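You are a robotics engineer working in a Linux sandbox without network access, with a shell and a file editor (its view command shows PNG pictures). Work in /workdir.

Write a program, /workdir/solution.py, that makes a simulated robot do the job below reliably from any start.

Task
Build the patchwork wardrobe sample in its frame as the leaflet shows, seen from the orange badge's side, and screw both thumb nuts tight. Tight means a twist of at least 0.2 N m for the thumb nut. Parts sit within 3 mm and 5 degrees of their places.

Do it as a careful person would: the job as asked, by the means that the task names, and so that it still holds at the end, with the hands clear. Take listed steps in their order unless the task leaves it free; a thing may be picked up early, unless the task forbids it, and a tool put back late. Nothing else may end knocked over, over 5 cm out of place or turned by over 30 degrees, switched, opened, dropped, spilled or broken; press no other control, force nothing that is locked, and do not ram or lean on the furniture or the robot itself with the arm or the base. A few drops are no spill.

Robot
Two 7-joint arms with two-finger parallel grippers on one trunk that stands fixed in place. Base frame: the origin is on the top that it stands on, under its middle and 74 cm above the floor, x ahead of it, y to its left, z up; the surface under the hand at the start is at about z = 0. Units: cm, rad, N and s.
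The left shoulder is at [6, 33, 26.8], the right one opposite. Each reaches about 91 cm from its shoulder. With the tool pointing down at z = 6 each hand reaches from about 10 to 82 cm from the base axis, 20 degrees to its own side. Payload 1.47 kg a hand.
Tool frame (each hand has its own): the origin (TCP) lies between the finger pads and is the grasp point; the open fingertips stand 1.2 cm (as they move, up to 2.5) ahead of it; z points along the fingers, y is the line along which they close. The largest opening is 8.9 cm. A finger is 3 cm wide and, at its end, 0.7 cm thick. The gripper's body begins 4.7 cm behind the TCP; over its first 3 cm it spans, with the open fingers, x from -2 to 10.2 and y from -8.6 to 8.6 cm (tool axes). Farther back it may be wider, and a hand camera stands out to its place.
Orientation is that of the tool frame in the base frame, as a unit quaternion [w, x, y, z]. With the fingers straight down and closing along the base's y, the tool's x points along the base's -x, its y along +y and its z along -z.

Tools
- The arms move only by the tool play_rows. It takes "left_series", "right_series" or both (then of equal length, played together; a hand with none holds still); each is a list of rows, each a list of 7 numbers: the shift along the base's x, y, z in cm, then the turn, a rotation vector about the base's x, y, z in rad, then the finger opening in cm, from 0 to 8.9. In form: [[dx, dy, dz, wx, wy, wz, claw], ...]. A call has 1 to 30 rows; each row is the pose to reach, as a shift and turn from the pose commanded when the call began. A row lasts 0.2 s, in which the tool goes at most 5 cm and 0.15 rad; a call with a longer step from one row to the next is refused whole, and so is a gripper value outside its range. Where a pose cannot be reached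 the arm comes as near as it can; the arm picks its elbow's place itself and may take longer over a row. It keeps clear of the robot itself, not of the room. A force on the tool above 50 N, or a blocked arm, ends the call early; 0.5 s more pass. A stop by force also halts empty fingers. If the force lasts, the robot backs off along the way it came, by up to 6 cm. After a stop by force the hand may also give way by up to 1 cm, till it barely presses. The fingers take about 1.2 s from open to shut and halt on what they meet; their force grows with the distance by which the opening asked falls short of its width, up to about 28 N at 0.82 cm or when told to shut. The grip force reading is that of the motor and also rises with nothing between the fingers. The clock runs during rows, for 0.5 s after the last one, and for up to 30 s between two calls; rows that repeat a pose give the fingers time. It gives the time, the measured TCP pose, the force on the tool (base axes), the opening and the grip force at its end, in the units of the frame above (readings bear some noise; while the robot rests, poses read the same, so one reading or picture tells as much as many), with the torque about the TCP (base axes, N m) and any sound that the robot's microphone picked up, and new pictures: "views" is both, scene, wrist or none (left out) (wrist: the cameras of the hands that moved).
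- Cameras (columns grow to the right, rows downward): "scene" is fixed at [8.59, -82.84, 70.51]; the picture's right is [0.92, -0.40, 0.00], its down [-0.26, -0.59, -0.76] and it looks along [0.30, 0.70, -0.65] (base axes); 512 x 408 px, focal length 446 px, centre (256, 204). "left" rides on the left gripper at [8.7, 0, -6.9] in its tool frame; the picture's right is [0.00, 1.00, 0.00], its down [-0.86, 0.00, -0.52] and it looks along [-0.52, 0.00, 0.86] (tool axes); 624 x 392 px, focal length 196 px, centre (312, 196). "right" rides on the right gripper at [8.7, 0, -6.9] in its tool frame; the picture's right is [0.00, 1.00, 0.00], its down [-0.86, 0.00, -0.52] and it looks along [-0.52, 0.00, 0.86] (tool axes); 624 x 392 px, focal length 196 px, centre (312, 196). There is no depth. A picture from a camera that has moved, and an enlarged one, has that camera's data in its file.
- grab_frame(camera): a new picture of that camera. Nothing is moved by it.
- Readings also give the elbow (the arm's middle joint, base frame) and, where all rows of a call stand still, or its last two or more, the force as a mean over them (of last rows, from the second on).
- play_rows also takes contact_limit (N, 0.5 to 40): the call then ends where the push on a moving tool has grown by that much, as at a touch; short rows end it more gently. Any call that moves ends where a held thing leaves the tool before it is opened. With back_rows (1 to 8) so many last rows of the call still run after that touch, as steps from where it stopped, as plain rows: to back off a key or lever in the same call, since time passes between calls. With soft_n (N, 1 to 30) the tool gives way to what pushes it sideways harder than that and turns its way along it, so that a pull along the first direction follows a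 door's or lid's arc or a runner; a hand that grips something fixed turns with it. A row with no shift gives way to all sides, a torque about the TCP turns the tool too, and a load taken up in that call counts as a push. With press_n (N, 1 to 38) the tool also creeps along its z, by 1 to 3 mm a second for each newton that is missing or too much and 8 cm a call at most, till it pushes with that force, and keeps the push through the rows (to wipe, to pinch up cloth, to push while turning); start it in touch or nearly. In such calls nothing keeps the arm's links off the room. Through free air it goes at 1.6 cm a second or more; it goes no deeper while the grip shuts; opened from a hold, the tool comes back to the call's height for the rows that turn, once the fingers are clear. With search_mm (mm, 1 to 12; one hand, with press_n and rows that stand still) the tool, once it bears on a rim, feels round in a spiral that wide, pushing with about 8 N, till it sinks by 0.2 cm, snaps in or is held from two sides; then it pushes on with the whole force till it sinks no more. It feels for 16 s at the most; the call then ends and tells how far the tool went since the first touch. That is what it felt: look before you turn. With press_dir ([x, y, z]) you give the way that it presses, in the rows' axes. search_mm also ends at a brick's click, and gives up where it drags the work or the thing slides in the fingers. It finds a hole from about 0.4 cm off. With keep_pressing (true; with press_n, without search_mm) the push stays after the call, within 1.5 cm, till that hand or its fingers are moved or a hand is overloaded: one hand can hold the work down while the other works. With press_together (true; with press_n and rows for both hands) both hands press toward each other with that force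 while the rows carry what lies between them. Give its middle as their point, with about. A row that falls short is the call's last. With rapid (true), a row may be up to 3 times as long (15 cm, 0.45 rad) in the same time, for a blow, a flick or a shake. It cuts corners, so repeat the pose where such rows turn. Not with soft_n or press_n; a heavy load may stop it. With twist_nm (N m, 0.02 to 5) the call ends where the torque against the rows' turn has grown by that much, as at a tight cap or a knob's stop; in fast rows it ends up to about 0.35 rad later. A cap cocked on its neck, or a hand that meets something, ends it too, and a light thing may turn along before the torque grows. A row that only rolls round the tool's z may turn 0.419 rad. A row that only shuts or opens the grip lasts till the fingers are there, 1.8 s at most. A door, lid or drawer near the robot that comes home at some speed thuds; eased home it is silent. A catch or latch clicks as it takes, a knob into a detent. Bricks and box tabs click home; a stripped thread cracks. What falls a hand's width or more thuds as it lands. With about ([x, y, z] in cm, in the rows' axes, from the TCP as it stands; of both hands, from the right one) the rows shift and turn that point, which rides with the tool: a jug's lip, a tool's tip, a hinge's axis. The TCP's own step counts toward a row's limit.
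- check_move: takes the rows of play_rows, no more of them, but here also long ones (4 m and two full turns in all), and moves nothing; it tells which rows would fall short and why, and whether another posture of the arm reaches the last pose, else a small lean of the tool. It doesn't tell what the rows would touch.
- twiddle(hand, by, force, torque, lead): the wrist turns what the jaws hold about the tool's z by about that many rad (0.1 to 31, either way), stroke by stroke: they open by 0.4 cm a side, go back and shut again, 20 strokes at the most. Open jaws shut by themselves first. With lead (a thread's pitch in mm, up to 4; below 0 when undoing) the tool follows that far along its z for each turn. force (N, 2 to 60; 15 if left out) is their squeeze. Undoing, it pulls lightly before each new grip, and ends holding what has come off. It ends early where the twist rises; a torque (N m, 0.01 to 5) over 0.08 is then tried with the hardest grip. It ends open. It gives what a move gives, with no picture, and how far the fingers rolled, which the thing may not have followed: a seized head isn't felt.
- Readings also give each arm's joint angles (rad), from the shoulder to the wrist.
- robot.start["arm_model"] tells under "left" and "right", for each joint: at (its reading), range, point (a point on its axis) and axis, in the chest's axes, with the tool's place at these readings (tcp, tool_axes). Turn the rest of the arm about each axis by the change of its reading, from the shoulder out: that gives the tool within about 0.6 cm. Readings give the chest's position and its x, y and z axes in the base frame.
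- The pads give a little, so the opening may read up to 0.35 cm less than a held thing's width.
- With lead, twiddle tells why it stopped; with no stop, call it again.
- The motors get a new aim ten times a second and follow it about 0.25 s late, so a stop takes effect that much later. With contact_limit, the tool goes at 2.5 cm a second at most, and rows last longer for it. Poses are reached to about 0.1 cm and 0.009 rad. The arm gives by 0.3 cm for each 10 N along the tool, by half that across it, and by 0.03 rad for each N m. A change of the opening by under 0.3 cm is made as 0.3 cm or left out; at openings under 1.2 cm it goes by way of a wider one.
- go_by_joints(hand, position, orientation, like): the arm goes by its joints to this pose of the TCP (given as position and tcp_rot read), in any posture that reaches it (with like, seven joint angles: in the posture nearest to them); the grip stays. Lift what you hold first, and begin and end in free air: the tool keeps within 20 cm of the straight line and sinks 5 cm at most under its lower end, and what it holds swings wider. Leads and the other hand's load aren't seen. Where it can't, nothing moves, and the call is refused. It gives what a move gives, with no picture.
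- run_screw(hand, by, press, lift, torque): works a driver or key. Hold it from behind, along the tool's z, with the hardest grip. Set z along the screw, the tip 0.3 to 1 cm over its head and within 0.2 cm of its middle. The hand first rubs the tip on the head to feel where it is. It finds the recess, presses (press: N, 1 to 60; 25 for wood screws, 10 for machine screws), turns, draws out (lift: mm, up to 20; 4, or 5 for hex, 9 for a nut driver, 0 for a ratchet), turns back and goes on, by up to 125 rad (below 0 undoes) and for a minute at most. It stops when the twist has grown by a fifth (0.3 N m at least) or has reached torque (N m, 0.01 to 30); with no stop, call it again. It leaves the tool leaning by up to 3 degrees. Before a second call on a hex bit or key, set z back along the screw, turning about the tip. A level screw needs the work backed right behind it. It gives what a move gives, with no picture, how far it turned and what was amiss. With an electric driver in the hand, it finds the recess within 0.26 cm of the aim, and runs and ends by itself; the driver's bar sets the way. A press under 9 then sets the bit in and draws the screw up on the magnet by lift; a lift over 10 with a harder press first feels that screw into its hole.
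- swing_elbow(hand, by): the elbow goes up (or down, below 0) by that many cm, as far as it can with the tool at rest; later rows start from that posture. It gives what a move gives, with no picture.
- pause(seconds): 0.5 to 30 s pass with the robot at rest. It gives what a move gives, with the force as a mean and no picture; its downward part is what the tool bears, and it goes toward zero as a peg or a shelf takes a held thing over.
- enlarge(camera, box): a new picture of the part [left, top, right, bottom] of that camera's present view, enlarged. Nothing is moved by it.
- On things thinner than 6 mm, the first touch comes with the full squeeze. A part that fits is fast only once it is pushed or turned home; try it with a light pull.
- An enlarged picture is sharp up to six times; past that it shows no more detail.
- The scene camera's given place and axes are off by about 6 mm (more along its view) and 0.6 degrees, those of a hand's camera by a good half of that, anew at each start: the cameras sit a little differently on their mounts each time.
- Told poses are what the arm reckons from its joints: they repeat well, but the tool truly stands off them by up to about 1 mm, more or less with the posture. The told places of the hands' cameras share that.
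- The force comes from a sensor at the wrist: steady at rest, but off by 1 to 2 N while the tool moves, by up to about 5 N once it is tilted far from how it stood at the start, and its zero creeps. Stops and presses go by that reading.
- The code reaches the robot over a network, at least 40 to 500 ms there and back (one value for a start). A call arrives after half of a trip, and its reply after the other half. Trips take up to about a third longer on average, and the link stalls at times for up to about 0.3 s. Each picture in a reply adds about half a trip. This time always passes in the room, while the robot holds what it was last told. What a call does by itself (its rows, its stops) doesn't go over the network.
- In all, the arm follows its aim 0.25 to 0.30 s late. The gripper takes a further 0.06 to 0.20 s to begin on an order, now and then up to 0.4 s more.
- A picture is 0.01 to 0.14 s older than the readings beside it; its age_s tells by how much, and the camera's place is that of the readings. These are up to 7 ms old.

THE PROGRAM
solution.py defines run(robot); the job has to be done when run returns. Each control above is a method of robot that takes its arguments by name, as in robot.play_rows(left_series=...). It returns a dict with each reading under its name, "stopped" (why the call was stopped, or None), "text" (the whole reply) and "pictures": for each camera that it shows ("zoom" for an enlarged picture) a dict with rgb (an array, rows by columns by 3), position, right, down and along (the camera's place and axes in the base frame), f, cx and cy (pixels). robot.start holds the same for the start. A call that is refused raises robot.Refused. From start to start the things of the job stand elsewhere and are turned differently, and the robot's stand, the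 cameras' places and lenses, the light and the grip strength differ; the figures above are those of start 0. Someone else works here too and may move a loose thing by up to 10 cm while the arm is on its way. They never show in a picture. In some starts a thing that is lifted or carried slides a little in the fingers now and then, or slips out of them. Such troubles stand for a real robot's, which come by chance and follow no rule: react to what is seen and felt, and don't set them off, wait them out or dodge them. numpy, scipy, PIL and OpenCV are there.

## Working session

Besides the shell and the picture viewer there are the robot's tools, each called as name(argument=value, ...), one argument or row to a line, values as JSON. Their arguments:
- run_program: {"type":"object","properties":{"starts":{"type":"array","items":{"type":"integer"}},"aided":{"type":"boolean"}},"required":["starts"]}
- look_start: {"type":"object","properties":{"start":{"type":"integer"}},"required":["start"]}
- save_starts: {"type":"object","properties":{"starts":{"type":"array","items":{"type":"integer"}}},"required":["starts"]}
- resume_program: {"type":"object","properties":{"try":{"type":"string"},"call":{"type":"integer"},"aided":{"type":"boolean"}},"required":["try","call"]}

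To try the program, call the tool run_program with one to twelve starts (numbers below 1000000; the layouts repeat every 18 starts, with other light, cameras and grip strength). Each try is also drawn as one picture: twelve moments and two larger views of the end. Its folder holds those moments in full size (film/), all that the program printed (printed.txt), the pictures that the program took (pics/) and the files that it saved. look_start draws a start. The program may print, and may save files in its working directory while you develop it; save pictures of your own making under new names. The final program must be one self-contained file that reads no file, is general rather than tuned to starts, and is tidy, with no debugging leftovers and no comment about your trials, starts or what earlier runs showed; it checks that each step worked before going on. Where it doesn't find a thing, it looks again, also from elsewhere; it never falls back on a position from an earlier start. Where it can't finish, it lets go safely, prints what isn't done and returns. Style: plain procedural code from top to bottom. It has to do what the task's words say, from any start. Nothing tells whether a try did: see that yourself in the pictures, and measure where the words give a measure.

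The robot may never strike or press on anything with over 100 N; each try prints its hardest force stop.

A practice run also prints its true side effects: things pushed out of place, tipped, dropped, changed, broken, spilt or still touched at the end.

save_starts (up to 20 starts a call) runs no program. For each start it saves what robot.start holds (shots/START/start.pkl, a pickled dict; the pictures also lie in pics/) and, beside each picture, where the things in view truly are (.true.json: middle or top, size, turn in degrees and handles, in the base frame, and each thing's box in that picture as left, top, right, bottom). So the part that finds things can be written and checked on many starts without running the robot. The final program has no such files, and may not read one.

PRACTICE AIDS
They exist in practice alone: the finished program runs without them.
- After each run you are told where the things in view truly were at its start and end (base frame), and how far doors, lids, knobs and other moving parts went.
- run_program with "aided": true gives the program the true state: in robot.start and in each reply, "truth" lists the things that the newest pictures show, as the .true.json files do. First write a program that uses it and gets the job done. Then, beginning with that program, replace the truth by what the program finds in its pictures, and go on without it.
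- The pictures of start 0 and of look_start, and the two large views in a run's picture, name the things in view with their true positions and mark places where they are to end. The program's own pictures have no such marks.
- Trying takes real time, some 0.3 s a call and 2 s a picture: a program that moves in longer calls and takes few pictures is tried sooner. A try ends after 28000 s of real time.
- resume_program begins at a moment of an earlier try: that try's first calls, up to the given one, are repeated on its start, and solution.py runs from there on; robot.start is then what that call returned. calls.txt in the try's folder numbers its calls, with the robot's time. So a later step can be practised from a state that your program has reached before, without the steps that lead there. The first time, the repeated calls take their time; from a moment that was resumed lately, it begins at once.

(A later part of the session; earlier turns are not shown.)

```bash
cd /workdir; cat src/a_head.py src/b_motion.py src/c_camera.py
```

```text
"""Builds the patchwork wardrobe sample: stiles, panels and strips, top rail, thumb nuts.

Lengths are in cm and angles in rad. Everything is found with the hand cameras, whose
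mounts are first calibrated on the frame. A pose is a pair (position, axes). A hand's
"bearing" is the direction, seen from above, in which its camera stands out (the tool's x).
A part's own origin is the middle of its top face; the fingers close along its y.
The frame's x points away from the badge and its y to the left.
"""
from itertools import compress, islice, product

import cv2
import numpy as np
from scipy import fft, ndimage
from scipy.optimize import least_squares
from scipy.spatial.distance import cdist
from scipy.spatial.transform import Rotation

HANDS = ("right", "left")
OTHER = {"right": "left", "left": "right"}
SIDE = {"right": -1.0, "left": 1.0}
SHOULDER = {"right": np.array([6.0, -33.0, 26.8]), "left": np.array([6.0, 33.0, 26.8])}
CAMERA = np.array([8.7, 0.0, -6.9])
CAMERA_AXES = np.array([[0.0, -0.8563, -0.5165], [1.0, 0.0, 0.0], [0.0, -0.5165, 0.8563]])
WIDE_OPEN = 8.9
UP = np.array([0.0, 0.0, 1.0])
FACES = Rotation.create_group("O")    # the 24 ways to lay a box down

# The leaflet's steps, each a list of (kind, colour, bay or side), with the left one as 1 and the right one as -1.
STRIPS = [("strip", "brass", 1), ("strip", "brass", 0), ("strip", "brass", -1)]
LEAFLET = [[("stile", "metal", 1), ("stile", "metal", -1)],
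           [("tall", "dark", 1), ("medium", "red", 0), ("medium", "white", -1)], STRIPS,
           [("medium", "brown", 1), ("tall", "white", 0), ("low", "brown", -1)], STRIPS,
           [("low", "white", 1), ("low", "dark", 0), ("tall", "red", -1)],
           [("rail", "metal", 0)], [("nut", "black", 1), ("nut", "black", -1)]]
SIZE = {"strip": (11.0, 1.0, 1.2), "low": (11.0, 1.0, 2.8), "medium": (11.0, 1.0, 4.4), "tall": (11.0, 1.0, 6.8),
        "stile": (1.9, 2.0, 18.6), "rail": (38.0, 2.2, 1.3), "nut": (2.6, 2.6, 1.65)}
PANELS = ("low", "medium", "tall")
BARS = ("strip", *PANELS)
BEVEL = 0.04
BAY_PITCH = 11.92
SILL = 4.0          # height of the bottom rail, on which the panels stand
STILE_TOP = 20.4
POST_TOP = 20.5
STUD_TOP = 23.2
RACK_FLOOR = 0.6
STAND_FLOOR = 0.8
EASEL_TOP = 27.5

robot = None
state = {}


class Trouble(Exception):
    """A step did not work."""


def check(condition, complaint):
    if not condition:
        raise Trouble(complaint)


# ---------------------------------------------------------------- poses and moves

def wrap(angle):
    return (angle + np.pi) % (2 * np.pi) - np.pi


def heading(angle):
    return np.array([np.cos(angle), np.sin(angle), 0.0])


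def turn(vector):
    return Rotation.from_rotvec(vector).as_matrix()


def turn_vector(matrix):
    return Rotation.from_matrix(matrix).as_rotvec()


def compose(outer, inner):
    return outer[0] + outer[1] @ inner[0], outer[1] @ inner[1]


def inverse(pose):
    return -pose[0] @ pose[1], pose[1].T


def posed(points, pose):
    return points @ pose[1].T + pose[0]


def backed(pose, distance):
    """The tool's pose drawn back along the fingers."""
    return pose[0] - distance * pose[1][:, 2], pose[1]


def shifted(pose, shift):
    return pose[0] + shift, pose[1]


def pointing_down(bearing):
    """Tool axes with the fingers straight down and the camera towards the bearing."""
    return np.column_stack([heading(bearing), heading(bearing - np.pi / 2), -UP])


def shortest_turn(start, end):
    """The least rotation vector that takes one direction into another."""
    axis = np.cross(start, end)
    size = np.linalg.norm(axis)
    return axis / size * np.arctan2(size, start @ end) if size > 1e-9 else np.zeros(3)


def lean_and_bearing(axes):
    lean = shortest_turn(-UP, axes[:, 2])
    x = turn(-lean) @ axes[:, 0]
    return lean, np.arctan2(x[1], x[0])


def polar(hand, position):
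    """Radius and azimuth of a point about the hand's shoulder."""
    d = position[:2] - SHOULDER[hand][:2]
    return np.hypot(*d), np.arctan2(d[1], d[0])


def around(hand, radius, azimuth, height):
    return SHOULDER[hand] * [1, 1, 0] + radius * heading(azimuth) + height * UP


def measured(hand):
    w, x, y, z = state["reply"][hand + "_tcp_rot"]
    return np.array(state["reply"][hand + "_position"]), Rotation.from_quat([x, y, z, w]).as_matrix()


def finger_gap(hand):
    return state["reply"][hand + "_finger_gap"]


def as_rows(hand, poses):
    origin, origin_axes = state["aim"][hand]
    return [[float(v) for v in (*(p - origin), *turn_vector(axes @ origin_axes.T), state["claw"][hand])]
            for p, axes in poses]


def play(hand, poses, **options):
    """Plays poses (position, axes) as rows; gives why the arm stopped short, or None."""
    for first in range(0, len(poses), 30):
        chunk = poses[first:first + 30]
        start = state["aim"][hand]
        state["reply"] = robot.play_rows(**{hand + "_series": as_rows(hand, chunk)}, **options)
        position, axes = measured(hand)
        goal, goal_axes = chunk[-1]
        error, twist = position - goal, turn_vector(axes @ goal_axes.T)
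        stopped = state["reply"]["stopped"]
        if not stopped and np.linalg.norm(error) < 0.5 and np.linalg.norm(twist) < 0.04:
            state["aim"][hand] = goal + 0.15 * error, turn(0.15 * twist) @ goal_axes
            continue
        state["aim"][hand] = position, axes
        if stopped and "row's line" in stopped:
            line = straight([start] + chunk, 0.02, 0.002)
            state["aim"][hand] = min(line, key=lambda pose: np.linalg.norm(pose[0] - position))
        return stopped or "the arm fell short"
    return None


def straight(poses, step, turn_step=0.12):
    """Poses along straight lines through the given ones, in steps no longer than asked."""
    out = []
    for (p0, axes0), (p1, axes1) in zip(poses, poses[1:]):
        w = turn_vector(axes1 @ axes0.T)
        n = int(max(np.linalg.norm(p1 - p0) / step, np.linalg.norm(w) / turn_step)) + 1
        out += [(p0 + (p1 - p0) * i / n, turn(w * i / n) @ axes0) for i in range(1, n + 1)]
    return out


def move(hand, position, axes=None, step=2.5, rest=0, **options):
    """Goes straight to a pose and rests there for some rows."""
    axes = state["aim"][hand][1] if axes is None else axes
    poses = straight([state["aim"][hand], (position, axes)], step)
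    return play(hand, poses + poses[-1:] * rest, **options)


def settle(hand, pose, tries=3):
    """Goes to a pose and trims what the readings show to be left over."""
    aim = pose
    for _ in range(tries):
        move(hand, *aim)
        position, axes = measured(hand)
        error, twist = pose[0] - position, turn_vector(pose[1] @ axes.T)
        if np.linalg.norm(error[:2]) < 0.05 and np.abs(twist).max() < 0.0035:
            return
        aim = aim[0] + 0.7 * error, turn(0.7 * twist) @ aim[1]


def set_claw(hand, opening):
    state["claw"][hand] = opening
    return play(hand, [state["aim"][hand]] * 2)


def wrist_roll(hand, position, axes):
    """The camera's bearing from the arm's outward direction; the wrist ends near half a turn."""
    return wrap(lean_and_bearing(axes)[1] - polar(hand, position)[1])


def wrist_centre(hand, position, axes):
    outward = heading(polar(hand, position - 24.7 * axes[:, 2])[1])
    across = outward - axes[:, 2] * (outward @ axes[:, 2])
    return position - 24.7 * axes[:, 2] - 7.6 * across / np.linalg.norm(across)


def in_reach(hand, position, axes):
    arm = wrist_centre(hand, position, axes) - SHOULDER[hand]
    return (15.0 < np.linalg.norm(arm) < 64.0 and np.hypot(*arm[:2]) > 11.0
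            and abs(wrist_roll(hand, position, axes)) < 2.8)


def highest(radius):
    """How high the TCP gets at this radius, pointing down."""
    return 2.1 + np.sqrt(max(63.5 ** 2 - (radius - 7.6) ** 2, 0))


def farthest(height):
    return 7.6 + np.sqrt(63.5 ** 2 - (height - 2.1) ** 2)


def swing(hand, corners):
    """Poses through the given ones that swing about the shoulder and keep within the wrist's range."""
    figures = [np.r_[polar(hand, p), p[2], wrist_roll(hand, p, axes), lean_and_bearing(axes)[0]]
               for p, axes in corners]
    poses = []
    for start, end in zip(figures, figures[1:]):
        change = end - start
        shift = np.linalg.norm(change[:3] * [1, max(start[0], end[0]), 1])
        twist = abs(change[1] + change[3]) + np.linalg.norm(change[4:])
        if shift > 0.05 or twist > 0.005:
            for t in [*np.linspace(0, 1, int(max(shift / 3.8, twist / 0.13)) + 2)[1:], 1.0]:
                radius, azimuth, height, roll, *lean = start + t * change
                poses.append((around(hand, radius, azimuth, height), turn(lean) @ pointing_down(azimuth + roll)))
    return poses + corners[-1:]


def way_up(hand, pose, height):
    """The corners of the way from a pose up to a travelling height."""
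    radius, azimuth = polar(hand, pose[0])
    if pose[0][2] >= height and radius <= farthest(height):
        return [pose]
    radius = max(radius, 25.0)
    upright = pointing_down(lean_and_bearing(pose[1])[1])
    return [pose, (around(hand, radius, azimuth, max(min(height, highest(radius)), pose[0][2])), upright),
            (around(hand, min(radius, farthest(height)), azimuth, height), upright)]


def route(hand, start, end, height):
    return swing(hand, way_up(hand, start, height) + way_up(hand, end, height)[::-1])


def can_follow(hand, poses):
    """Whether the arm can follow the poses from where it is without meeting the robot itself."""
    spaced = [poses[i] for i in np.unique(np.linspace(0, len(poses) - 1, 30).round().astype(int))]
    try:
        return "every row is in reach" in robot.check_move(**{hand + "_series": as_rows(hand, spaced)})["text"]
    except robot.Refused:
        return False


def travel(hand, pose, height=33.0):
    stopped = play(hand, route(hand, state["aim"][hand], pose, height))
    if stopped: print("SHORT", measured(hand)[0], state["reply"][hand + "_joint angles"], [l for l in state["reply"]["text"].split("\n") if len(l) > 75 and "axes" not in l])  # DEV
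    check(not stopped, f"the {hand} hand did not get to {np.round(pose[0])}: {stopped}")


def park(hand):
    """Takes the hand out to its side, clear of the work and of the other arm."""
    pose = around(hand, 42.0, 1.6 * SIDE[hand], 38.0), pointing_down(1.6 * SIDE[hand])
    if np.linalg.norm(state["aim"][hand][0] - pose[0]) > 2.0:
        travel(hand, pose)


def relax(hand):
    """Brings an empty arm back to its usual posture if its joints have wound away from it."""
    azimuth = polar(hand, state["aim"][hand][0])[1]
    third = -0.42 * (SIDE[hand] * azimuth + 0.7)
    if abs(state["reply"][hand + "_joint angles"][2] - third) > 0.7:
        travel(hand, (around(hand, 42.0, azimuth, 42.0), pointing_down(azimuth)))
        print("RELAX", hand, state["reply"][hand + "_joint angles"], end=" ")  # DEV
        state["reply"] = robot.go_by_joints(hand=hand, position=state["reply"][hand + "_position"],
                                            orientation=state["reply"][hand + "_tcp_rot"],
                                            like=[-SIDE[hand] * azimuth - third, -0.2, third, 1.7, 0.0, 1.6, 0.0])
        state["aim"][hand] = measured(hand)
        print(state["reply"][hand + "_joint angles"], state["reply"]["stopped"])  # DEV


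# ---------------------------------------------------------------- cameras

def keep_picture(hand, picture):
    picture = dict(picture, hand=hand)
    picture["told"] = np.column_stack([picture["right"], picture["down"], picture["along"]])
    return picture


def zoom_pictures(hand, points, most=6.0):
    """A list with an enlarged picture that just holds the points; empty if they are out of view."""
    position, axes = measured(hand)
    view = dict(hand=hand, position=position + axes @ CAMERA, told=axes @ CAMERA_AXES, **state["lens"][hand])
    pixels = project(view, np.reshape(points, (-1, 3)))
    low, high = np.clip(pixels.min(0), 0, [624, 392]), np.clip(pixels.max(0), 0, [624, 392])
    if (high - low).min() <= 0:
        return []
    width = int(np.clip(max(*((high - low) * [1, 624 / 392]), 624 / most), 0, 624))
    size = np.array([width, int(width * 392 / 624)])
    corner = np.clip((low + high - size) / 2, 0, [624, 392] - size).astype(int)
    box = [int(v) for v in (*corner, *(corner + size))]
    return [keep_picture(hand, robot.enlarge(camera=hand, box=box)["pictures"]["zoom"])]


def camera_pose(picture, mount=None):
    mount = state["mount"][picture["hand"]] if mount is None else mount
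    return picture["position"] + picture["told"] @ mount[:3], picture["told"] @ turn(mount[3:])


def project(picture, points, mount=None):
    centre, axes = camera_pose(picture, mount)
    d = (points - centre) @ axes
    return d[..., :2] / np.maximum(d[..., 2:], 0.01) * picture["f"] + [picture["cx"], picture["cy"]]


def on_plane(picture, pixel, height):
    """Where the ray through a pixel meets a level plane."""
    centre, axes = camera_pose(picture)
    ray = axes @ [pixel[0] - picture["cx"], pixel[1] - picture["cy"], picture["f"]]
    return centre + ray * (height - centre[2]) / ray[2]


def cube(centre, size):
    """The eight corners of an upright box."""
    signs = np.array([[x, y, z] for x in (-1, 1) for y in (-1, 1) for z in (-1, 1)])
    return np.asarray(centre) + signs * np.asarray(size) / 2
```

```bash
cd /workdir; cat src/d_edges.py src/e_shapes.py
```

```text
# ---------------------------------------------------------------- fitting outlines to pictures

FINE = [(0.25, 0.1), (0, 0.09)]    # the last rounds of a fit


def strokes(corners, step):
    """An open line through the corners, cut into short strokes (n, 2, 3)."""
    pieces = []
    for a, b in zip(corners, corners[1:]):
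        points = np.linspace(a, b, int(np.ceil(np.linalg.norm(np.subtract(b, a)) / step)) + 1)
        pieces.append(np.stack([points[:-1], points[1:]], 1))
    return np.concatenate(pieces)


def oblong(x0, x1, y0, y1, z, step):
    """Strokes round a level face, anticlockwise from above; reversed, they go round a hole."""
    x0, x1, y0, y1 = *sorted((x0, x1)), *sorted((y0, y1))
    return strokes([[x0, y0, z], [x1, y0, z], [x1, y1, z], [x0, y1, z], [x0, y0, z]], step)


def ring(x, y, z, radius):
    """Twelve strokes that touch a level circle, anticlockwise from above."""
    corners = [[x, y, z] + radius / np.cos(np.pi / 12) * heading(a) for a in np.linspace(0, 2 * np.pi, 13)]
    return strokes(corners, np.pi * radius)


def placed(shape, position, angle):
    return shape @ turn(angle * UP).T + position


def sample(image, pixels):
    flat = (pixels.reshape(len(pixels), -1, 2) - 0.5).astype(np.float32)
    values = cv2.remap(image, flat[..., 0], flat[..., 1], cv2.INTER_LINEAR, borderMode=cv2.BORDER_REPLICATE)
    return values.reshape(*pixels.shape[:-1], -1)


def in_view(picture, pixels, margin=3):
    return ((pixels > margin) & (pixels < np.array(picture["rgb"].shape[1::-1]) - margin)).all(-1)


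def find_edges(picture, ends, search, reach, bright):
    """The edge point near each stroke (in pixels), after the common shift that suits them all.

    With bright, only edges count that are brighter on the stroke's inner side.
    """
    middle, along = ends.mean(1), ends[:, 1] - ends[:, 0]
    normal = along[:, ::-1] * [1, -1] / np.maximum(np.linalg.norm(along, axis=1, keepdims=True), 1e-6)
    half = int(2 * (1.42 * search + reach)) + 3
    offsets = np.arange(-half - 1, half + 2) / 2
    grid = (middle[:, None, None] + offsets[:, None, None] * normal[:, None, None]
            + np.linspace(-0.35, 0.35, 5)[:, None] * along[:, None, None])
    profile = sample(cv2.GaussianBlur(picture["rgb"].astype(np.float32), (0, 0), 0.7), grid).mean(2)
    slope, offsets = profile[:, 2:] - profile[:, :-2], offsets[1:-1]
    strength = np.maximum(1.7 * slope[..., 0], 0) if bright else np.linalg.norm(slope, axis=2)
    peak = (strength == ndimage.maximum_filter1d(strength, 3)) & (strength > 4)
    peak[:, [0, -1]] = False
    worth = peak * strength / (strength + 12)
    expected = np.zeros(len(ends))
    if search:
        steps = np.linspace(-search, search, 2 * int(min(1.5 * search / reach + 3, 20)) + 1)
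        shifts = np.stack(np.meshgrid(steps, steps), -1).reshape(-1, 2)
        spread = ndimage.gaussian_filter1d(worth, reach)
        score = np.take_along_axis(spread, np.rint(2 * normal @ shifts.T).astype(int) + half, 1).sum(0)
        expected = normal @ shifts[np.argmax(score * (1 - 0.05 * (shifts ** 2).sum(1) / search ** 2))]
    worth *= np.maximum(1 - ((offsets - expected[:, None]) / (reach + 0.3)) ** 2, 0)
    hit = np.flatnonzero(worth.max(1) > 0)
    k = worth[hit].argmax(1)
    before, top, after = (strength[hit, k + i] for i in (-1, 0, 1))
    offset = offsets[k] + 0.25 * (before - after) / (before - 2 * top + after - 1e-6)
    return hit, middle[hit] + offset[:, None] * normal[hit], normal[hit]


def fit_outline(pictures, outline, guess, spread, rounds, bright=False, mount=None):
    """Finds the figures for which outline(figures, picture) lies on the pictures' edges.

    Each round gives how far (cm) to search and how far a single edge may be off. Gives the
    figures and the share of the strokes in view that lie on an edge.
    """
    def pixels(figures, picture, chosen=slice(None)):
        return project(picture, outline(figures, picture)[chosen], mount and mount(figures, picture))

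    def misses(figures):
        return np.concatenate([((pixels(figures, picture, chosen).mean(1) - point) * normal).sum(1) / noise
                               for picture, chosen, point, normal, noise in found] + [[]])

    def costs(figures):
        miss = misses(figures)
        return np.r_[np.sign(miss) * np.sqrt(np.log1p(miss ** 2)), (figures - guess) / spread]

    figures = guess = np.array(guess, float)
    for search, reach in rounds:
        found, total = [], 0
        for picture in pictures:
            ends = pixels(figures, picture)
            shown = np.flatnonzero(in_view(picture, ends).all(1))
            if len(shown) > 3:
                distance = np.linalg.norm(outline(figures, picture)[shown].mean(1) - picture["position"], axis=1)
                scale = picture["f"] / np.median(distance)
                hit, point, normal = find_edges(picture, ends[shown], search * scale, max(reach * scale, 1.2), bright)
                found.append((picture, shown[hit], point, normal, np.hypot(0.3, 0.3 * (search + reach) * scale)))
                total += len(shown)
        figures = least_squares(costs, figures, x_scale=spread, max_nfev=25, ftol=1e-5).x
    return figures, (np.abs(misses(figures)) < 2).sum() / max(total, 1)


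def frame_base():
    """The badge, the bottom rail and its two sockets."""
    sockets = [oblong(-0.52, 0.52, y - 0.79, y + 0.79, SILL, 0.6)[:, ::-1] for y in (-BAY_PITCH / 2, BAY_PITCH / 2)]
    rail = [strokes([[1.2 * s, -16 * s, SILL], [1.2 * s, 16 * s, SILL]], 1.5) for s in (-1, 1)]
    return np.concatenate([oblong(-4, -2, -7, 7, 1.7, 1.0), *rail, *sockets])


def upright_top(web, flanges):
    """The top of a stile or post, whose web and flanges span these ranges of y."""
    lips = [oblong(0.75 * s, 0.93 * s, *flanges, 0, 0.4) for s in (-1, 1)]
    return np.concatenate([oblong(-0.56, 0.56, *web, 0, 0.4), *lips])


def post_top(side):
    return upright_top((-0.4 * side, 0.8 * side), (-side, 0.8 * side)) + [0, 1.5 * BAY_PITCH * side, POST_TOP]


def part_top(kind):
    """What a camera at its x end sees of a part from above."""
    length, width, height = SIZE[kind]
    if kind == "stile":
        return upright_top((-0.4, 0.4), (-1, 1))
    if kind == "nut":
        return np.concatenate([ring(0, 0, 0, 0.52), ring(0, 0, 0, 0.32)[:, ::-1]])
    x, y = np.array([length, width]) / 2 - BEVEL * (kind in BARS)
    sides = [strokes([[-x, s * y, 0], [x, s * y, 0]], 1.0) for s in (-1, 1)]
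    ends = [strokes([[s * x, -0.8 * y, 0], [s * x, 0.8 * y, 0]], 0.12) for s in (-1, 1)]
    if kind == "rail":
        return np.concatenate(sides + [ring(s * BAY_PITCH / 2, 0, 0, 0.435) for s in (-1, 1)])
    return np.concatenate([*sides, *ends, ends[1] + [BEVEL, 0, BEVEL - height]])


def part_in_hand(kind):
    """What the hand's camera sees of a part that it holds."""
    length, width, height = SIZE[kind]
    if kind == "stile":
        half = np.concatenate([strokes([[0.95, 1, 0], [0.95, 1, -16.4]], 1.2),
                               strokes([[0.95, 0.8, -16.4], [0.95, 0.98, -16.4]], 0.06),
                               strokes([[0.5, 0, -18.5], [0.5, 0.6, -18.5]], 0.15),
                               strokes([[0.5, 0.75, -17.9], [0.5, 0.75, -18.3]], 0.2),
                               strokes([[0, 0.3, 0.1], [0, 0.3, 0.8]], 0.25),
                               *(strokes([[x, 0.4, 0], [x, 0.95, 0]], 0.2) for x in (0.95, 0.75, -0.75, -0.95))])
        return np.concatenate([half, half * [1, -1, 1]])
    if kind in PANELS:
        x, y = length / 2 - BEVEL, width / 2 - BEVEL / 2
        corners = [strokes([[x, s * y, 0], [x, s * y, -height]], 1.0) for s in (-1, 1)]
        return np.concatenate([part_top(kind), *corners])
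    return part_top(kind)


def box_edges(middle, size, eye):
    """Strokes along those edges of a box that show from the eye."""
    lines, half = [], np.array(size) / 2
    for axis in np.eye(3):
        u, v = np.roll(axis, 1), np.roll(axis, 2)
        for one, other in ((u, v), (u, -v), (-u, v), (-u, -v)):
            point = middle + (one + other) * (half - BEVEL / 2)
            if max((eye - point) @ one, (eye - point) @ other) > 0:
                lines.append(strokes([point - axis * half, point + axis * half], min(1.0, axis @ half / 2)))
    return np.concatenate(lines)


def part_seen_from(kind, eye):
    """What shows of a part from any side; the eye is given in the part's axes."""
    length, width, height = SIZE[kind]
    if kind == "stile":
        groove = [strokes([[x, np.sign(eye[1]), 0], [x, np.sign(eye[1]), -16.4]], 1.0) for x in (-0.75, 0.75)]
        return np.concatenate([box_edges(-8.2 * UP, (length, width, 16.4), eye), *groove * int(abs(eye[1]) > 4),
                               box_edges(-17.5 * UP, (1.0, 1.5, 2.2), eye), box_edges(0.5 * UP, (0.5, 0.5, 1.0), eye)])
    if kind == "nut":
        rims = [ring(0, 0, z, 1.25) for z in (0, -1.15)]
        rims = [rim[(eye[:2] @ rim[:, 0, :2].T > 0) | shown] for rim, shown in zip(rims, (eye[2] > 0, eye[2] < -1.15))]
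        level, hub = (0, 0.52) if eye[2] > 0 else (-height, 0.72)
        return np.concatenate(rims + [ring(0, 0, level, hub), ring(0, 0, level, 0.32)] * int(abs(eye[2]) > 5))
    return box_edges(-height / 2 * UP, SIZE[kind], eye)


def corners_of(kind, pose, margin=0.0):
    return posed(cube(-SIZE[kind][2] / 2 * UP, np.add(SIZE[kind], 2 * margin)), pose)
```

```bash
cd /workdir; cat src/f_survey.py
```

```text
# ---------------------------------------------------------------- finding things

CELL = 0.25
# Top faces against the table's colour, as logarithms: red - green, green - blue, green; and how far these vary.
COLOURS = {"white": ([0.12, 0.11, 0.53], [0.08, 0.08, 0.2]), "dark": ([0.12, 0.12, -0.12], [0.08, 0.08, 0.2]),
           "red": ([0.39, 0.16, 0.17], [0.08, 0.08, 0.25]), "brown": ([0.36, 0.42, -0.05], [0.08, 0.1, 0.25]),
           "brass": ([0.28, 0.62, 0.3], [0.15, 0.2, 0.35]), "metal": ([0.1, 0.1, 0.5], [0.1, 0.1, 0.3]),
           "black": ([0.14, 0.2, -0.6], [0.12, 0.2, 0.4]), "stand": ([0.13, 0.12, -1.3], [0.08, 0.08, 0.4])}


def look_round(shift):
    """Enlarged pictures of the whole table, from nine places over each hand's half."""
    pictures = []
    for hand in HANDS:
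        park(OTHER[hand])
        relax(hand)
        for radius, azimuth in ((30, 1.6), (30, 0.8), (30, 0), (30, -0.7), (28, -1.3),
                                (52, -0.55), (52, -0.1), (52, 0.35), (52, 0.9)):
            azimuth = SIDE[hand] * (azimuth + shift)
            travel(hand, (around(hand, radius, azimuth, 38.0), pointing_down(azimuth)))
            for box in ([0, 0, 352, 221], [272, 0, 624, 221]):
                pictures.append(keep_picture(hand, robot.enlarge(camera=hand, box=box)["pictures"]["zoom"]))
    return pictures


def find_badge(pictures):
    """The middle of the orange badge, or None."""
    found = []
    for picture in pictures:
        red, green, blue = np.moveaxis(picture["rgb"].astype(float), 2, 0)
        orange = ((red > 1.5 * green) & (red > 1.8 * blue) & (red > 110)).astype(np.uint8)
        orange = cv2.morphologyEx(orange, cv2.MORPH_CLOSE, np.ones((7, 7), np.uint8))
        for contour in cv2.findContours(orange, cv2.RETR_EXTERNAL, cv2.CHAIN_APPROX_NONE)[0]:
            if len(contour) > 40:
                points = np.float32([on_plane(picture, pixel + 0.5, 1.7)[:2] for pixel in contour[::2, 0]])
                middle, sides, _ = cv2.minAreaRect(points)
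                found.append((abs(max(sides) - 14) + 3 * abs(min(sides) - 2), *middle, direction_of(points)))
    return min(found)[1:] if found and min(found)[0] < 3.0 else None


def direction_of(points):
    """The direction square to a row of points that leads away from the robot."""
    x, y = np.linalg.svd(points - points.mean(0), full_matrices=False)[2][1]
    return np.arctan(y / x)


def viewpoint(hand, target, bearing, height):
    """A pose in reach from which the camera, about that high and towards the bearing, looks at the target."""
    axes = pointing_down(bearing)
    sight = axes @ [-np.sin(0.36), 0, np.cos(0.36)]
    position = target + sight * (height - target[2]) / sight[2] - axes @ CAMERA
    radius, azimuth = polar(hand, position)
    position = around(hand, np.clip(radius, 27, farthest(position[2]) - 6), azimuth, position[2])
    for _ in range(3):
        ray = target - position - axes @ CAMERA
        axes = turn(shortest_turn(sight, ray / np.linalg.norm(ray))) @ pointing_down(bearing)
    return position, axes


def calibrate(hand, badge, pictures):
    """Finds how the hand's camera sits on its mount, and the frame's place as this arm reckons it."""
    def outline(figures, picture):
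        return placed(picture.get("shape", base), [*figures[6:8], 0], figures[8])

    def mount(figures, picture):
        return figures[:6]

    base, yaw = frame_base(), badge[2]
    middle = np.r_[badge[:2], 0] + 3 * heading(yaw)
    park(OTHER[hand])
    relax(hand)
    bases, posts = [], []
    for roll in (-2.1, -0.7, 0.7, 2.1):
        travel(hand, viewpoint(hand, middle + 2 * UP, polar(hand, middle)[1] + roll, 41.0))
        bases += zoom_pictures(hand, placed(cube([-1, 0, 3], [9, 18, 3]), middle, yaw), 4.0)
        for side in (-1, 1):
            box = placed(cube([0, 1.5 * BAY_PITCH * side, POST_TOP], [3, 3, 1]), middle, yaw)
            posts += [dict(picture, shape=post_top(side)) for picture in zoom_pictures(hand, box)]
    spread = np.array([0.4, 0.4, 0.8, 0.008, 0.008, 0.008, 2, 2, 0.1])
    figures, _ = fit_outline(bases, outline, np.r_[np.zeros(6), middle[:2], yaw], spread,
                             [(2.0, 0.4), (1.0, 0.25), (0.4, 0.15)], True, mount)
    figures, _ = fit_outline(bases + posts + [p for p in pictures if p["hand"] == hand], outline, figures, spread,
                             [(1.0, 0.2), (0.5, 0.12), (0.1, 0.1), (0, 0.1)], True, mount)
    share = fit_outline(bases, outline, figures, spread / 100, [(0, 0.15)], True, mount)[1]
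    print("CAL", hand, figures.round(3), round(share, 2))  # DEV
    check(share > 0.6, "the frame was not seen clearly")
    state["mount"][hand], state["frame"][hand] = figures[:6], (np.r_[figures[6:8], 0], figures[8])


def view_of(picture, points):
    """Where points fall in a picture, and how well it shows each."""
    pixels = project(picture, points)
    ray = points - picture["position"]
    distance = np.linalg.norm(ray, axis=-1)
    above_fingers = ray @ picture["told"][:, 1] < 0.13 * ray @ picture["told"][:, 2]
    weight = np.clip(-ray[..., 2] / distance, 0, 1) ** 2 * np.minimum(50 / distance, 1.3) ** 2
    return pixels, (weight * (in_view(picture, pixels) & above_fingers)).astype(np.float32)


def seen_from_above(picture, points):
    """The picture's colours (as logarithms) at a grid of points, and how well it shows each."""
    pixels, weight = view_of(picture, points)
    return np.log(sample(picture["rgb"].astype(np.float32), pixels) + 10), weight


def edge_field(pictures, grid):
    """How well the pictures agree on edges in the grid's plane, as doubled directions in complex numbers."""
    total, weights = np.zeros(grid.shape[:2], np.complex64), np.full(grid.shape[:2], 0.6)
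    for picture in pictures:
        rows, columns = np.nonzero(seen_from_above(picture, grid[::8, ::8])[1] > 0.05)
        if len(rows):
            part = np.s_[8 * rows.min():8 * rows.max() + 8, 8 * columns.min():8 * columns.max() + 8]
            colours, weight = seen_from_above(picture, grid[part])
            doubled = ((cv2.Scharr(colours, -1, 0, 1) + 1j * cv2.Scharr(colours, -1, 1, 0)) ** 2).sum(2)
            total[part] += weight * doubled / (cv2.dilate(np.abs(doubled), np.ones((3, 3))) + 3.0)
            weights[part] += weight
    return total / weights


def face_pattern(length, width):
    """Strokes with weights: where a top face has edges, and where it has none."""
    x, y = length / 2, width / 2
    if length == width < 3:
        pieces = [(ring(0, 0, 0, x - 0.03), 1.0), (ring(0, 0, 0, x + 0.8), -0.3)]
    elif length == width:
        pieces = [(oblong(-x, x, -y, y, 0, CELL), 1.0)]
    else:
        pieces = [(strokes([[-x, 0, 0], [x, 0, 0]], CELL), -0.35)]
        for s in (-1, 1):
            pieces += [(strokes([[-x, s * y, 0], [x, s * y, 0]], CELL), 0.35),
                       (strokes([[s * x, -0.7 * y, 0], [s * x, 0.7 * y, 0]], 0.2), 0.15)]
            pieces += [(strokes([[t * (x + 0.5), s * y, 0], [t * (x + 2), s * y, 0]], CELL), -0.08) for t in (-1, 1)]
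    return np.concatenate([p for p, _ in pieces]), np.concatenate([np.full(len(p), w / len(p)) for p, w in pieces])


def best_matches(field, grid, length, width, bonus):
    """The likeliest places (score, position, angle) of a top face in the edge field."""
    shape, weights = face_pattern(length, width)
    spectrum = fft.fft2(field.astype(np.complex64))
    best, best_angle = np.full(field.shape, -9.0), np.zeros(field.shape)
    for angle in np.arange(0, np.pi if length > width else np.pi / 2, 0.5 / length):
        ends = placed(shape, 0, angle)[..., :2]
        corner, rest = np.divmod(ends.mean(1) / CELL, 1)
        along = ends[:, 1] - ends[:, 0]
        wanted = -weights * np.exp(2j * np.arctan2(along[:, 1], along[:, 0]))
        kernel = np.zeros(field.shape, np.complex64)
        for step in ([0, 0], [0, 1], [1, 0], [1, 1]):
            np.add.at(kernel, tuple((corner + step).astype(int).T), wanted * np.abs(1 - rest - step).prod(1))
        score = fft.ifft2(spectrum * np.conj(fft.fft2(kernel))).real
        best_angle[score > best] = angle
        best = np.maximum(best, score)
    best += bonus
    peaks = zip(*np.nonzero(best == ndimage.maximum_filter(best, 9)))
    return [(best[at], grid[at].astype(float), best_angle[at]) for at in sorted(peaks, key=lambda at: -best[at])[:25]]


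def face_colour(pictures, points, table):
    values = []
    for picture in pictures:
        colours, weight = seen_from_above(picture, points[None])
        values += list(colours[weight > 0.15] - table[picture["hand"]])
    red, green, blue = np.percentile(values, 25, axis=0) if values else (9, 0, 9)
    return np.array([red - green, green - blue, green])


def looks_bare(colours):
    """Whether colours, taken against the table's, are those of the table."""
    return (colours @ [-1, 0, 1] > -0.17) & (np.abs(colours[..., 1] + 0.05) < 0.45)


def bare_table(pictures, grid):
    """The share of the views that show bare table at each point of the grid, and the table's colour in each camera."""
    views = [(picture["hand"], *seen_from_above(picture, grid)) for picture in pictures]
    table = {}
    for hand in HANDS:
        colours = np.concatenate([c[w > 0.1] for h, c, w in views if h == hand])
        blueness = colours[:, 2] - colours[:, 0]
        table[hand] = np.median(colours[blueness > np.percentile(blueness, 30)], axis=0)
    bare = sum(w * looks_bare(c - table[h]) for h, c, w in views)
    return bare / (0.02 + sum(w for _, _, w in views)), table


def dark_squares(pictures, grid, table):
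    """How much each point of the grid looks like the middle of a stile's dark stand."""
    views = [(table[picture["hand"]], *seen_from_above(picture, grid)) for picture in pictures]
    dark = sum(w * (c[..., 1] < usual[1] - 0.8) for usual, c, w in views) / (0.02 + sum(w for _, _, w in views))
    return ndimage.uniform_filter(dark, int(5 / CELL) + 1) - ndimage.uniform_filter(dark, int(11 / CELL) + 1)


def find_easel(bare, grid):
    """Boxes that step up the leaflet's easel, whose front edge is sought on the table behind the frame."""
    corners = cv2.convexHull(cv2.findNonZero(np.uint8(ndimage.binary_opening(bare > 0.6, np.ones((9, 9))))))
    covered = (1 - bare) * cv2.fillConvexPoly(np.zeros_like(bare), corners, 1)
    found = []
    for yaw in np.arange(-0.5, 0.5, 0.04):
        x, y, _ = np.moveaxis((grid[:101, :101] - grid[50, 50]) @ turn(yaw * UP), 2, 0)
        inside = (abs(x - 4) < 4) & (abs(y) < 21)
        rim = (abs(x - 2.5) < 5.5) & (abs(y) < 24) & ~inside
        score = cv2.filter2D(covered, -1, inside / inside.sum() - rim / rim.sum(), borderType=cv2.BORDER_CONSTANT)
        score *= grid[..., 0] > state["frame"]["right"][0][0] + 5
        found.append((score.max(), yaw, *grid.reshape(-1, 3)[score.argmax()]))
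    _, yaw, *front = max(found)
    return [(front + 9.5 * heading(yaw) + EASEL_TOP * (rise + 1 / 6) * UP, yaw, 9.5 * (1 - rise), 21.0)
            for rise in np.arange(6) / 6]


def apart(one, other):
    """Whether two faces lie far enough from each other to be those of two things."""
    lines = [placed(np.linspace([-0.5, 0, 0], [0.5, 0, 0], 20) * (thing["face"][0] - thing["face"][1]),
                    thing["position"], thing["angle"])[:, :2] for thing in (one, other)]
    return np.linalg.norm(lines[0][:, None] - lines[1], axis=2).min() > 0.4 * (1 + one["face"][1] + other["face"][1])


def resting_ways(kind):
    """How a part may be met: (length and width of the face that shows, its height, how it rests)."""
    length, width, height = SIZE[kind]
    if kind == "stile":
        return [((6.0, 6.0), STAND_FLOOR, "stand")]
    return [((length, width), height, "table")] + [((length, width), height + RACK_FLOOR, "rack")] * (kind in PANELS)


def could_be_there(position):
    """Whether a loose part may be at this place: not in the frame, the easel, the robot or a stand emptied before."""
    taken = [frame_box(4.5, 20.0)] + state["easel"][:1] + [(p, 0.0, 4.0, 4.0) for p, _ in state["empty stands"]]
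    return (clearance(position[None] * [1, 1, 0], taken) > 0 and np.hypot(*position[:2]) > 5.0
            and all(polar(hand, position)[0] > 6.5 for hand in HANDS))


def table_grid(cell):
    """Points that cover the table round the frame, row by row."""
    across = np.arange(-64, 64, cell) + state["frame"]["right"][0][1]
    return np.float32(np.meshgrid(np.arange(-10, 80, cell), across, [0], indexing="ij"))[..., 0].transpose(1, 2, 0)


def on_map(field, points):
    """The values of a map of the table at these points."""
    corner = [-10, state["frame"]["right"][0][1] - 64]
    return ndimage.map_coordinates(field, ((points[:, :2] - corner) / (2 * CELL)).T, output=float, order=1)


def open_table(points):
    """How far the bare table reaches round each point."""
    return on_map(state["room"], points)


def map_table(pictures):
    """Notes the table's colour, the easel and where the table is bare."""
    grid = table_grid(2 * CELL)
    state["bare"], state["table"] = bare_table(pictures, grid)
    state["easel"] = find_easel(state["bare"], grid)
    state["room"] = ndimage.distance_transform_edt(np.pad(state["bare"][1:-1, 1:-1] > 0.4, 1)) * 2 * CELL
    state["free spots"] = grid[::6, ::6][state["room"][::6, ::6] > 5.0]


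def find_parts(pictures, wanted):
    """Finds those of the wanted parts, each given as (kind, colour), that stand as they were laid out."""
    grid, bare, table = table_grid(CELL), state["bare"], state["table"]
    wide = np.float32(ndimage.binary_opening(bare < 0.25, np.ones((9, 9))))
    choices = []
    for kind in {kind for kind, _ in wanted}:
        for (length, width), height, rest in resting_ways(kind):
            level = grid + np.float32(height * UP)
            inside = np.linspace([-0.4 * length, 0, 0], [0.4 * length, 0, 0], 9)
            if length == width:
                inside = ring(0, 0, 0, 0.3 * length)[:, 0]
            outside = oblong(-length / 2 - 1, length / 2 + 1, -width / 2 - 1.6, width / 2 + 1.6, 0, 1.0)[:, 0]
            bonus = 0.6 * dark_squares(pictures, level, table) - 0.05 if rest == "stand" else 0
            for score, position, angle in best_matches(edge_field(pictures, level), level, length, width, bonus):
                if not could_be_there(position):
                    continue
                points = placed(inside, position, angle)
                if rest == "rack":
                    doubt = 0.6 - on_map(wide, points).mean()
                else:
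                    around_it = on_map(bare, placed(outside, position, angle)).mean()
                    doubt = max(0.55 - around_it, on_map(bare, points).mean() - 0.5)
                colour = face_colour(pictures, points, table)
                for name in {name for k, name in wanted if k == kind}:
                    usual, spread = COLOURS["stand" if rest == "stand" else name]
                    odd = np.linalg.norm((colour - usual) / spread) - 1
                    choices.append(dict(kind=kind, colour=name, position=position, angle=angle, rest=rest,
                                        face=(length, width), score=score - max(doubt, 0) - 0.1 * max(odd, 0)))
                    choices[-1]["dev"] = (round(doubt, 2), colour.round(2), round(odd, 1))  # DEV
    parts, missing = [], list(wanted)
    for part in sorted(choices, key=lambda part: -part["score"]):
        name = part["kind"], part["colour"]
        if part["score"] > 0.2 and name in missing and all(apart(part, other) for other in parts):
            missing.remove(name)
            parts.append(part)
    state["choices"] = choices  # DEV
    for part in parts:
        part["pose"] = part["position"] + SIZE["stile"][2] * (part["rest"] == "stand") * UP, turn(part["angle"] * UP)
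    state["parts"] = parts
    return missing
```

```bash
cd /workdir; cat src/g_plan.py
```

```text
# ---------------------------------------------------------------- planning

FINGERTIP = 2.49
HOVER = 9.0
GRIP_DEPTH = {"stile": 3.6, "strip": 0.95, "rail": 1.08, "nut": 1.15, **dict.fromkeys(PANELS, 1.2)}


def grip_on(kind, offset=None, lean=0.0, twist=0.0, face=np.eye(3), shallow=0.0):
    """How to take a part over one of its faces, with the tool's pose in the part's axes as it comes and once it holds.

    Bars are taken off their middle, so that the camera clears the stiles. The closing jaws undo a twist.
    """
    offset = 1.2 * (kind in BARS) if offset is None else offset
    _, width, height = np.abs(SIZE[kind] @ face)
    top = height / 2 * face[:, 2] - SIZE[kind][2] / 2 * UP, face
    depth = min(GRIP_DEPTH[kind], height - 0.2 - 1.5 * abs(np.sin(lean))) - shallow
    tip, axes = np.array([offset, 0, -depth]), turn([0, lean, 0]) @ pointing_down(0)
    return dict(width=width, opening=width + (2.2 if kind == "stile" else 1.4) + 3.3 * abs(twist) - 1.5 * shallow,
                coming=compose(top, backed((tip, turn(twist * UP) @ axes), FINGERTIP)),
                holding=compose(top, backed((tip, axes), FINGERTIP)), by_top=face[2, 2] > 0.9,
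                cost=2 * abs(lean) + 4 * abs(twist) + 0.1 * abs(offset) + 8 * shallow)


def in_frame(hand, point, angle=0.0):
    """A pose given in the frame's own axes, as this hand reckons it."""
    middle, yaw = state["frame"][hand]
    return placed(np.array(point, float), middle, yaw), turn((yaw + angle) * UP)


def frame_box(half_depth, half_length, height=STUD_TOP, y=0.0):
    return in_frame("right", [0, y, height])[0], state["frame"]["right"][1], half_depth, half_length


def box_round(kind, pose):
    """The upright box round a part: (middle of its top, angle, half length, half width)."""
    spans = pose[1][:2] * SIZE[kind]
    angle = np.arctan2(*spans[::-1, np.linalg.norm(spans, axis=0).argmax()])
    corners = placed(corners_of(kind, pose), 0, -angle)
    low, high = corners.min(0), corners.max(0)
    top = placed(np.r_[(low + high)[:2] / 2, high[2] + (kind == "stile")], 0, angle)
    return top, angle, *(high - low)[:2] / 2


def filled_up_to(bay):
    return SILL + sum(SIZE[kind][2] for kind, _, where in state["done"] if kind in BARS and where == bay)


def obstacles(without=None):
    """Upright boxes for all that stands on the table."""
    stiles = [side for kind, _, side in state["done"] if kind == "stile"]
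    boxes = [frame_box(4.5, 20.0, 1.6), frame_box(1.2, 19.0, 21.8 if ("rail", "metal", 0) in state["done"] else SILL)]
    boxes += [frame_box(0.5, 5.5, filled_up_to(bay), bay * BAY_PITCH) for bay in (-1, 0, 1)]
    boxes += [frame_box(1.0, 1.0, STUD_TOP + 0.5, y * BAY_PITCH / 2) for y in (-3, 3, *stiles)]
    boxes += [(SHOULDER[hand] + 3 * UP, angle, 4.5, 2.6) for hand in HANDS for angle in np.arange(3) * np.pi / 3]
    boxes += [(11 * UP, 0.0, 4.5, 4.5), (60 * UP, 0.0, 2.5, 2.5), *state["easel"]]
    boxes += [(np.r_[position[:2], 3.5], 0.0, 3.0, 3.0) for position, _ in state["empty stands"]]
    return boxes + [box_round(part["kind"], part["pose"]) for part in state["parts"] if part is not without]


def clearance(points, boxes):
    """The least distance from points to upright boxes."""
    least = np.inf
    for top, angle, *half in boxes:
        local = (points[points[:, 2] < top[2] + 4] - top) @ turn(angle * UP)
        beyond = np.c_[np.abs(local[:, :2]) - half, local[:, 2]]
        distance = np.linalg.norm(np.maximum(beyond, 0), axis=1) + np.minimum(beyond.max(1), 0)
        least = distance.min(initial=least)
    return least


def hand_shape(opening):
    """Points on the fingers, the gripper, the camera and the wrist, in the tool's axes."""
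    rises = np.arange(0, 7.3, 1.2)
    widths = opening / 2 + np.minimum(0.7 + 0.45 * rises, 4.15)
    layers = [oblong(-1.5, 1.5, -width, width, FINGERTIP - rise, 1.6) for rise, width in zip(rises, widths)]
    layers += [oblong(-x, x, -5.2, 5.2, z, 1.8) for x, z in ((2, -4.7), (2.5, -7), (3.75, -9.5), (3.75, -12))]
    layers += [oblong(2, 10.4, -2.2, 2.2, z, 1.8) for z in (-4.7, -7, -9)]
    layers += [ring(0, 0, z, 4.4) for z in np.arange(-14.5, -30, -2.5)]
    return np.concatenate(layers)[:, 0]


def part_shape(kind):
    """Points on a part's sides, in its own axes."""
    length, width, height = SIZE[kind]
    levels = np.linspace(-height, 0, int(height / 2) + 2)
    return np.concatenate([oblong(-length / 2, length / 2, -width / 2, width / 2, z, 1.5)[:, 0] for z in levels])


def arm_underside(hand, pose):
    """Points along the underside of the forearm and the wrist, with the elbow up."""
    wrist = wrist_centre(hand, *pose)
    span = np.linalg.norm(wrist - SHOULDER[hand])
    way = (wrist - SHOULDER[hand]) / span
    along = np.clip((span ** 2 + 29.8 ** 2 - 35.1 ** 2) / (2 * span), -29.8, 29.8)
    above = (UP - way * way[2]) / np.hypot(*way[:2])
    elbow = SHOULDER[hand] + along * way + np.sqrt(29.8 ** 2 - along ** 2) * above
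    line = strokes([(elbow + wrist) / 2, wrist, backed(pose, 24.7)[0]], 2.0)[:, 0]
    return np.concatenate([line + [x, y, -4.8] for x in (-2, 2) for y in (-2, 2)])


def room_along(hand, poses, shape, boxes):
    """How near the arm, with this shape at its end, comes to the boxes on its way through the poses."""
    points = [np.concatenate([posed(shape, pose), arm_underside(hand, pose)]) for pose in poses]
    return clearance(np.concatenate(points), boxes)


def cost_to_reach(hand, pose, opening, boxes):
    """A price for bringing the open hand to a pose on the table; infinite where it cannot be done."""
    if pose[1][2, 2] > -0.5 or not (in_reach(hand, *pose) and in_reach(hand, *backed(pose, HOVER))):
        return np.inf
    hover, shape = backed(pose, HOVER), hand_shape(opening)
    room = room_along(hand, [pose], shape, boxes) if posed(shape, pose)[:, 2].min() > 0.05 else 0
    if room > 0:
        way = straight([pose, hover], 3.0) + swing(hand, way_up(hand, hover, 33.0))[::2]
        room = min(room, room_along(hand, way, shape, boxes))
    return 1 / min(room, 3.0) + strain(hand, pose) if room > 0 else np.inf


def strain(hand, pose):
    """A price for working very near or very far."""
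    return ((np.linalg.norm(wrist_centre(hand, *pose) - SHOULDER[hand]) - 39) / 25) ** 4


def pose_of(part, turned):
    return part["pose"][0], part["pose"][1] @ turn(turned * UP)


def pick_pose(way):
    return compose(pose_of(way["part"], way["turned"]), way["coming"])


def cost_of_failures(hand, pose):
    """A price for trying again what went wrong before."""
    return sum(0.3 + 4 * (np.linalg.norm(pose[0] - position) < 1.5 and np.linalg.norm(pose[1] - axes) < 0.3)
               for failed, (position, axes) in state["failed"] if failed == hand)


def ways_to_take(part, grips):
    """All ways in which a part can be picked up, the best first."""
    boxes, ways = obstacles(part), []
    for hand in HANDS:
        for turned in np.arange(0, 6.2, np.pi / 4 if part["kind"] == "nut" else np.pi):
            for grip in grips:
                way = dict(grip, hand=hand, part=part, turned=turned)
                pick = pick_pose(way)
                way["cost"] += cost_to_reach(hand, pick, grip["opening"], boxes) + cost_of_failures(hand, pick)
                ways.append(way)
    return sorted((way for way in ways if way["cost"] < np.inf), key=lambda way: way["cost"])


def seats(hand, step):
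    """The poses that a step's part may take in the frame; in a side bay, the camera keeps away from the post."""
    kind, _, bay = step
    if kind == "stile":
        return [in_frame(hand, [0, bay * BAY_PITCH / 2, STILE_TOP], angle) for angle in (0, np.pi)]
    if kind == "rail":
        return [in_frame(hand, [0, 0, POST_TOP + SIZE[kind][2]], side * np.pi / 2) for side in (-1, 1)]
    if kind == "nut":
        top = [0, 1.5 * BAY_PITCH * bay, STUD_TOP + 0.85]
        return [in_frame(hand, top, polar(hand, in_frame(hand, top)[0])[1])]
    top = [0, bay * BAY_PITCH, filled_up_to(bay) + SIZE[kind][2]]
    return [in_frame(hand, top, side * np.pi / 2) for side in (-1, 1) if side != bay]


def before_seat(way, seat):
    """The tool's poses on the last of the way to a seat: well clear of the frame, then just beside it."""
    hand, kind = way["hand"], way["part"]["kind"]
    height = STILE_TOP + 7 if kind == "stile" else STUD_TOP + SIZE[kind][2] + (3.0 if kind == "nut" else 2.0)
    position, axes = compose((np.r_[seat[0][:2], height], seat[1]), way["holding"])
    front = -heading(state["frame"][hand][1])
    axes = turn(-0.3 * np.sign(wrist_roll(hand, position, axes)) * (kind == "stile") * UP) @ axes
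    turned = turn(-0.3 * np.sign(wrist_roll(hand, position, axes)) * (kind != "rail") * UP) @ axes
    for distance in (10.0, 6.5, -5.0):
        clear = position + distance * front, turned
        if in_reach(hand, *clear) and strain(hand, clear) < 0.6:
            break
    return [clear, (position + 3.0 * front, axes)]


def carrying_height(way):
    """How high the tool goes so that the part clears the easel."""
    corners = corners_of(way["part"]["kind"], inverse(way["holding"]))
    return EASEL_TOP + 1.5 + corners[:, 2].max()


def way_to_seat(way, seat):
    poses = before_seat(way, seat)
    return route(way["hand"], backed(pick_pose(way), HOVER), poses[0], carrying_height(way)) + poses[1:]


def cost_to_carry(way, seat):
    """A price for carrying a part, taken in this way, to a seat."""
    hand, part, poses = way["hand"], way["part"], way_to_seat(way, seat)
    ends = before_seat(way, seat) + [compose(seat, way["holding"])]
    if not all(in_reach(hand, *pose) for pose in ends):
        return np.inf
    room = room_along(hand, poses, posed(part_shape(part["kind"]), inverse(way["holding"])), obstacles(part))
    twist = abs(wrist_roll(hand, *poses[0]) - wrist_roll(hand, *poses[-1]))
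    return 0.5 / min(room, 1.5) + 0.03 * twist + strain(hand, poses[-1]) if room > 0.3 else np.inf


def twists_for(part):
    """How far the jaws may come askew: a bar on the open table turns with them."""
    return (0, 0.3, -0.3) if part["rest"] == "table" and part["kind"] in BARS else (0,)


def direct_plans(step, part):
    """All ways to take a part straight to its seat."""
    plans = [dict(way, cost=way["cost"] + cost_to_carry(way, seat), step=step, seat=seat, then=set_in)
             for way in ways_to_take(part, [grip_on(step[0], twist=twist) for twist in twists_for(part)])
             for seat in seats(way["hand"], step)]
    return [plan for plan in plans if plan["cost"] < np.inf]


def free_poses(part, axes):
    """Poses with these axes, turned to any side, in which a part rests on open table; the handiest first."""
    boxes, shape = obstacles(part), part_shape(part["kind"]) @ axes.T
    middle = np.r_[shape.mean(0)[:2], shape[:, 2].min()]
    for spot in sorted(state["free spots"], key=lambda spot: max(abs(polar(hand, spot)[0] - 42) for hand in HANDS)):
        for angle in np.arange(4) * np.pi / 4:
            points = placed(shape - middle, spot, angle)
            if open_table(points).min() > 1.5 and clearance(points, boxes) > 3.5:
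                yield placed(-middle, spot, angle), turn(angle * UP) @ axes


def handy_poses(part, step):
    """Free poses from which an upright part can go straight to its seat."""
    return (pose for pose in free_poses(part, np.eye(3))
            if any(plan["cost"] < 2 for plan in direct_plans(step, dict(part, pose=pose, rest="table"))))


def places_to_put(way, poses):
    """Those of the poses, or the same turned half round, in which a part taken in this way can be set down."""
    boxes, shape = obstacles(way["part"]), posed(hand_shape(way["opening"]), way["holding"])
    for position, axes in poses:
        middle = corners_of(way["part"]["kind"], (position, axes)).mean(0) * [1, 1, 0]
        for pose in ((position, axes), (placed(position - middle, middle, np.pi), turn(np.pi * UP) @ axes)):
            pose = shifted(pose, max(0.1 - posed(shape, pose)[:, 2].min(), 0) * UP)
            if cost_to_reach(way["hand"], compose(pose, way["holding"]), way["opening"], boxes) < 2:
                yield pose


def can_take(way, *further):
    """Asks the robot whether the hand gets to a part and on through further poses, with the other hand out of its way."""
    hand, pick = way["hand"], pick_pose(way)
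    park(OTHER[hand])
    there = route(hand, state["aim"][hand], backed(pick, HOVER), 33.0)
    return can_follow(hand, there + [pick]) and (not further or can_follow(hand, there + list(further)))


def parts_for(step):
    return [part for part in state["parts"] if (part["kind"], part["colour"]) == step[:2]]


def plan_direct(steps):
    """The best plan for any of these steps, or None."""
    plans = [plan for step in steps for part in parts_for(step) for plan in direct_plans(step, part)]
    for plan in sorted(plans, key=lambda plan: plan["cost"]):
        if can_take(plan, *way_to_seat(plan, plan["seat"])):
            return plan
    return None


def plan_detour(step, part):
    """A plan to move an upright part that cannot go straight to its seat to a handier spot, or None."""
    if step[0] == "stile":
        return None
    grips = [grip_on(step[0], offset, lean, twist) for offset in ((1.2, -3.5, 3.5) if step[0] in BARS else (0,))
             for lean in (0, 0.35, -0.35, 0.6, -0.6, 0.85, -0.85) for twist in twists_for(part)]
    ways = ways_to_take(part, grips)
    poses = list(islice(handy_poses(part, step), 20)) if ways else []
    for way in ways:
        if any(places_to_put(way, poses)) and can_take(way):
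            return dict(way, step=step, then=put_down)
    return None
```

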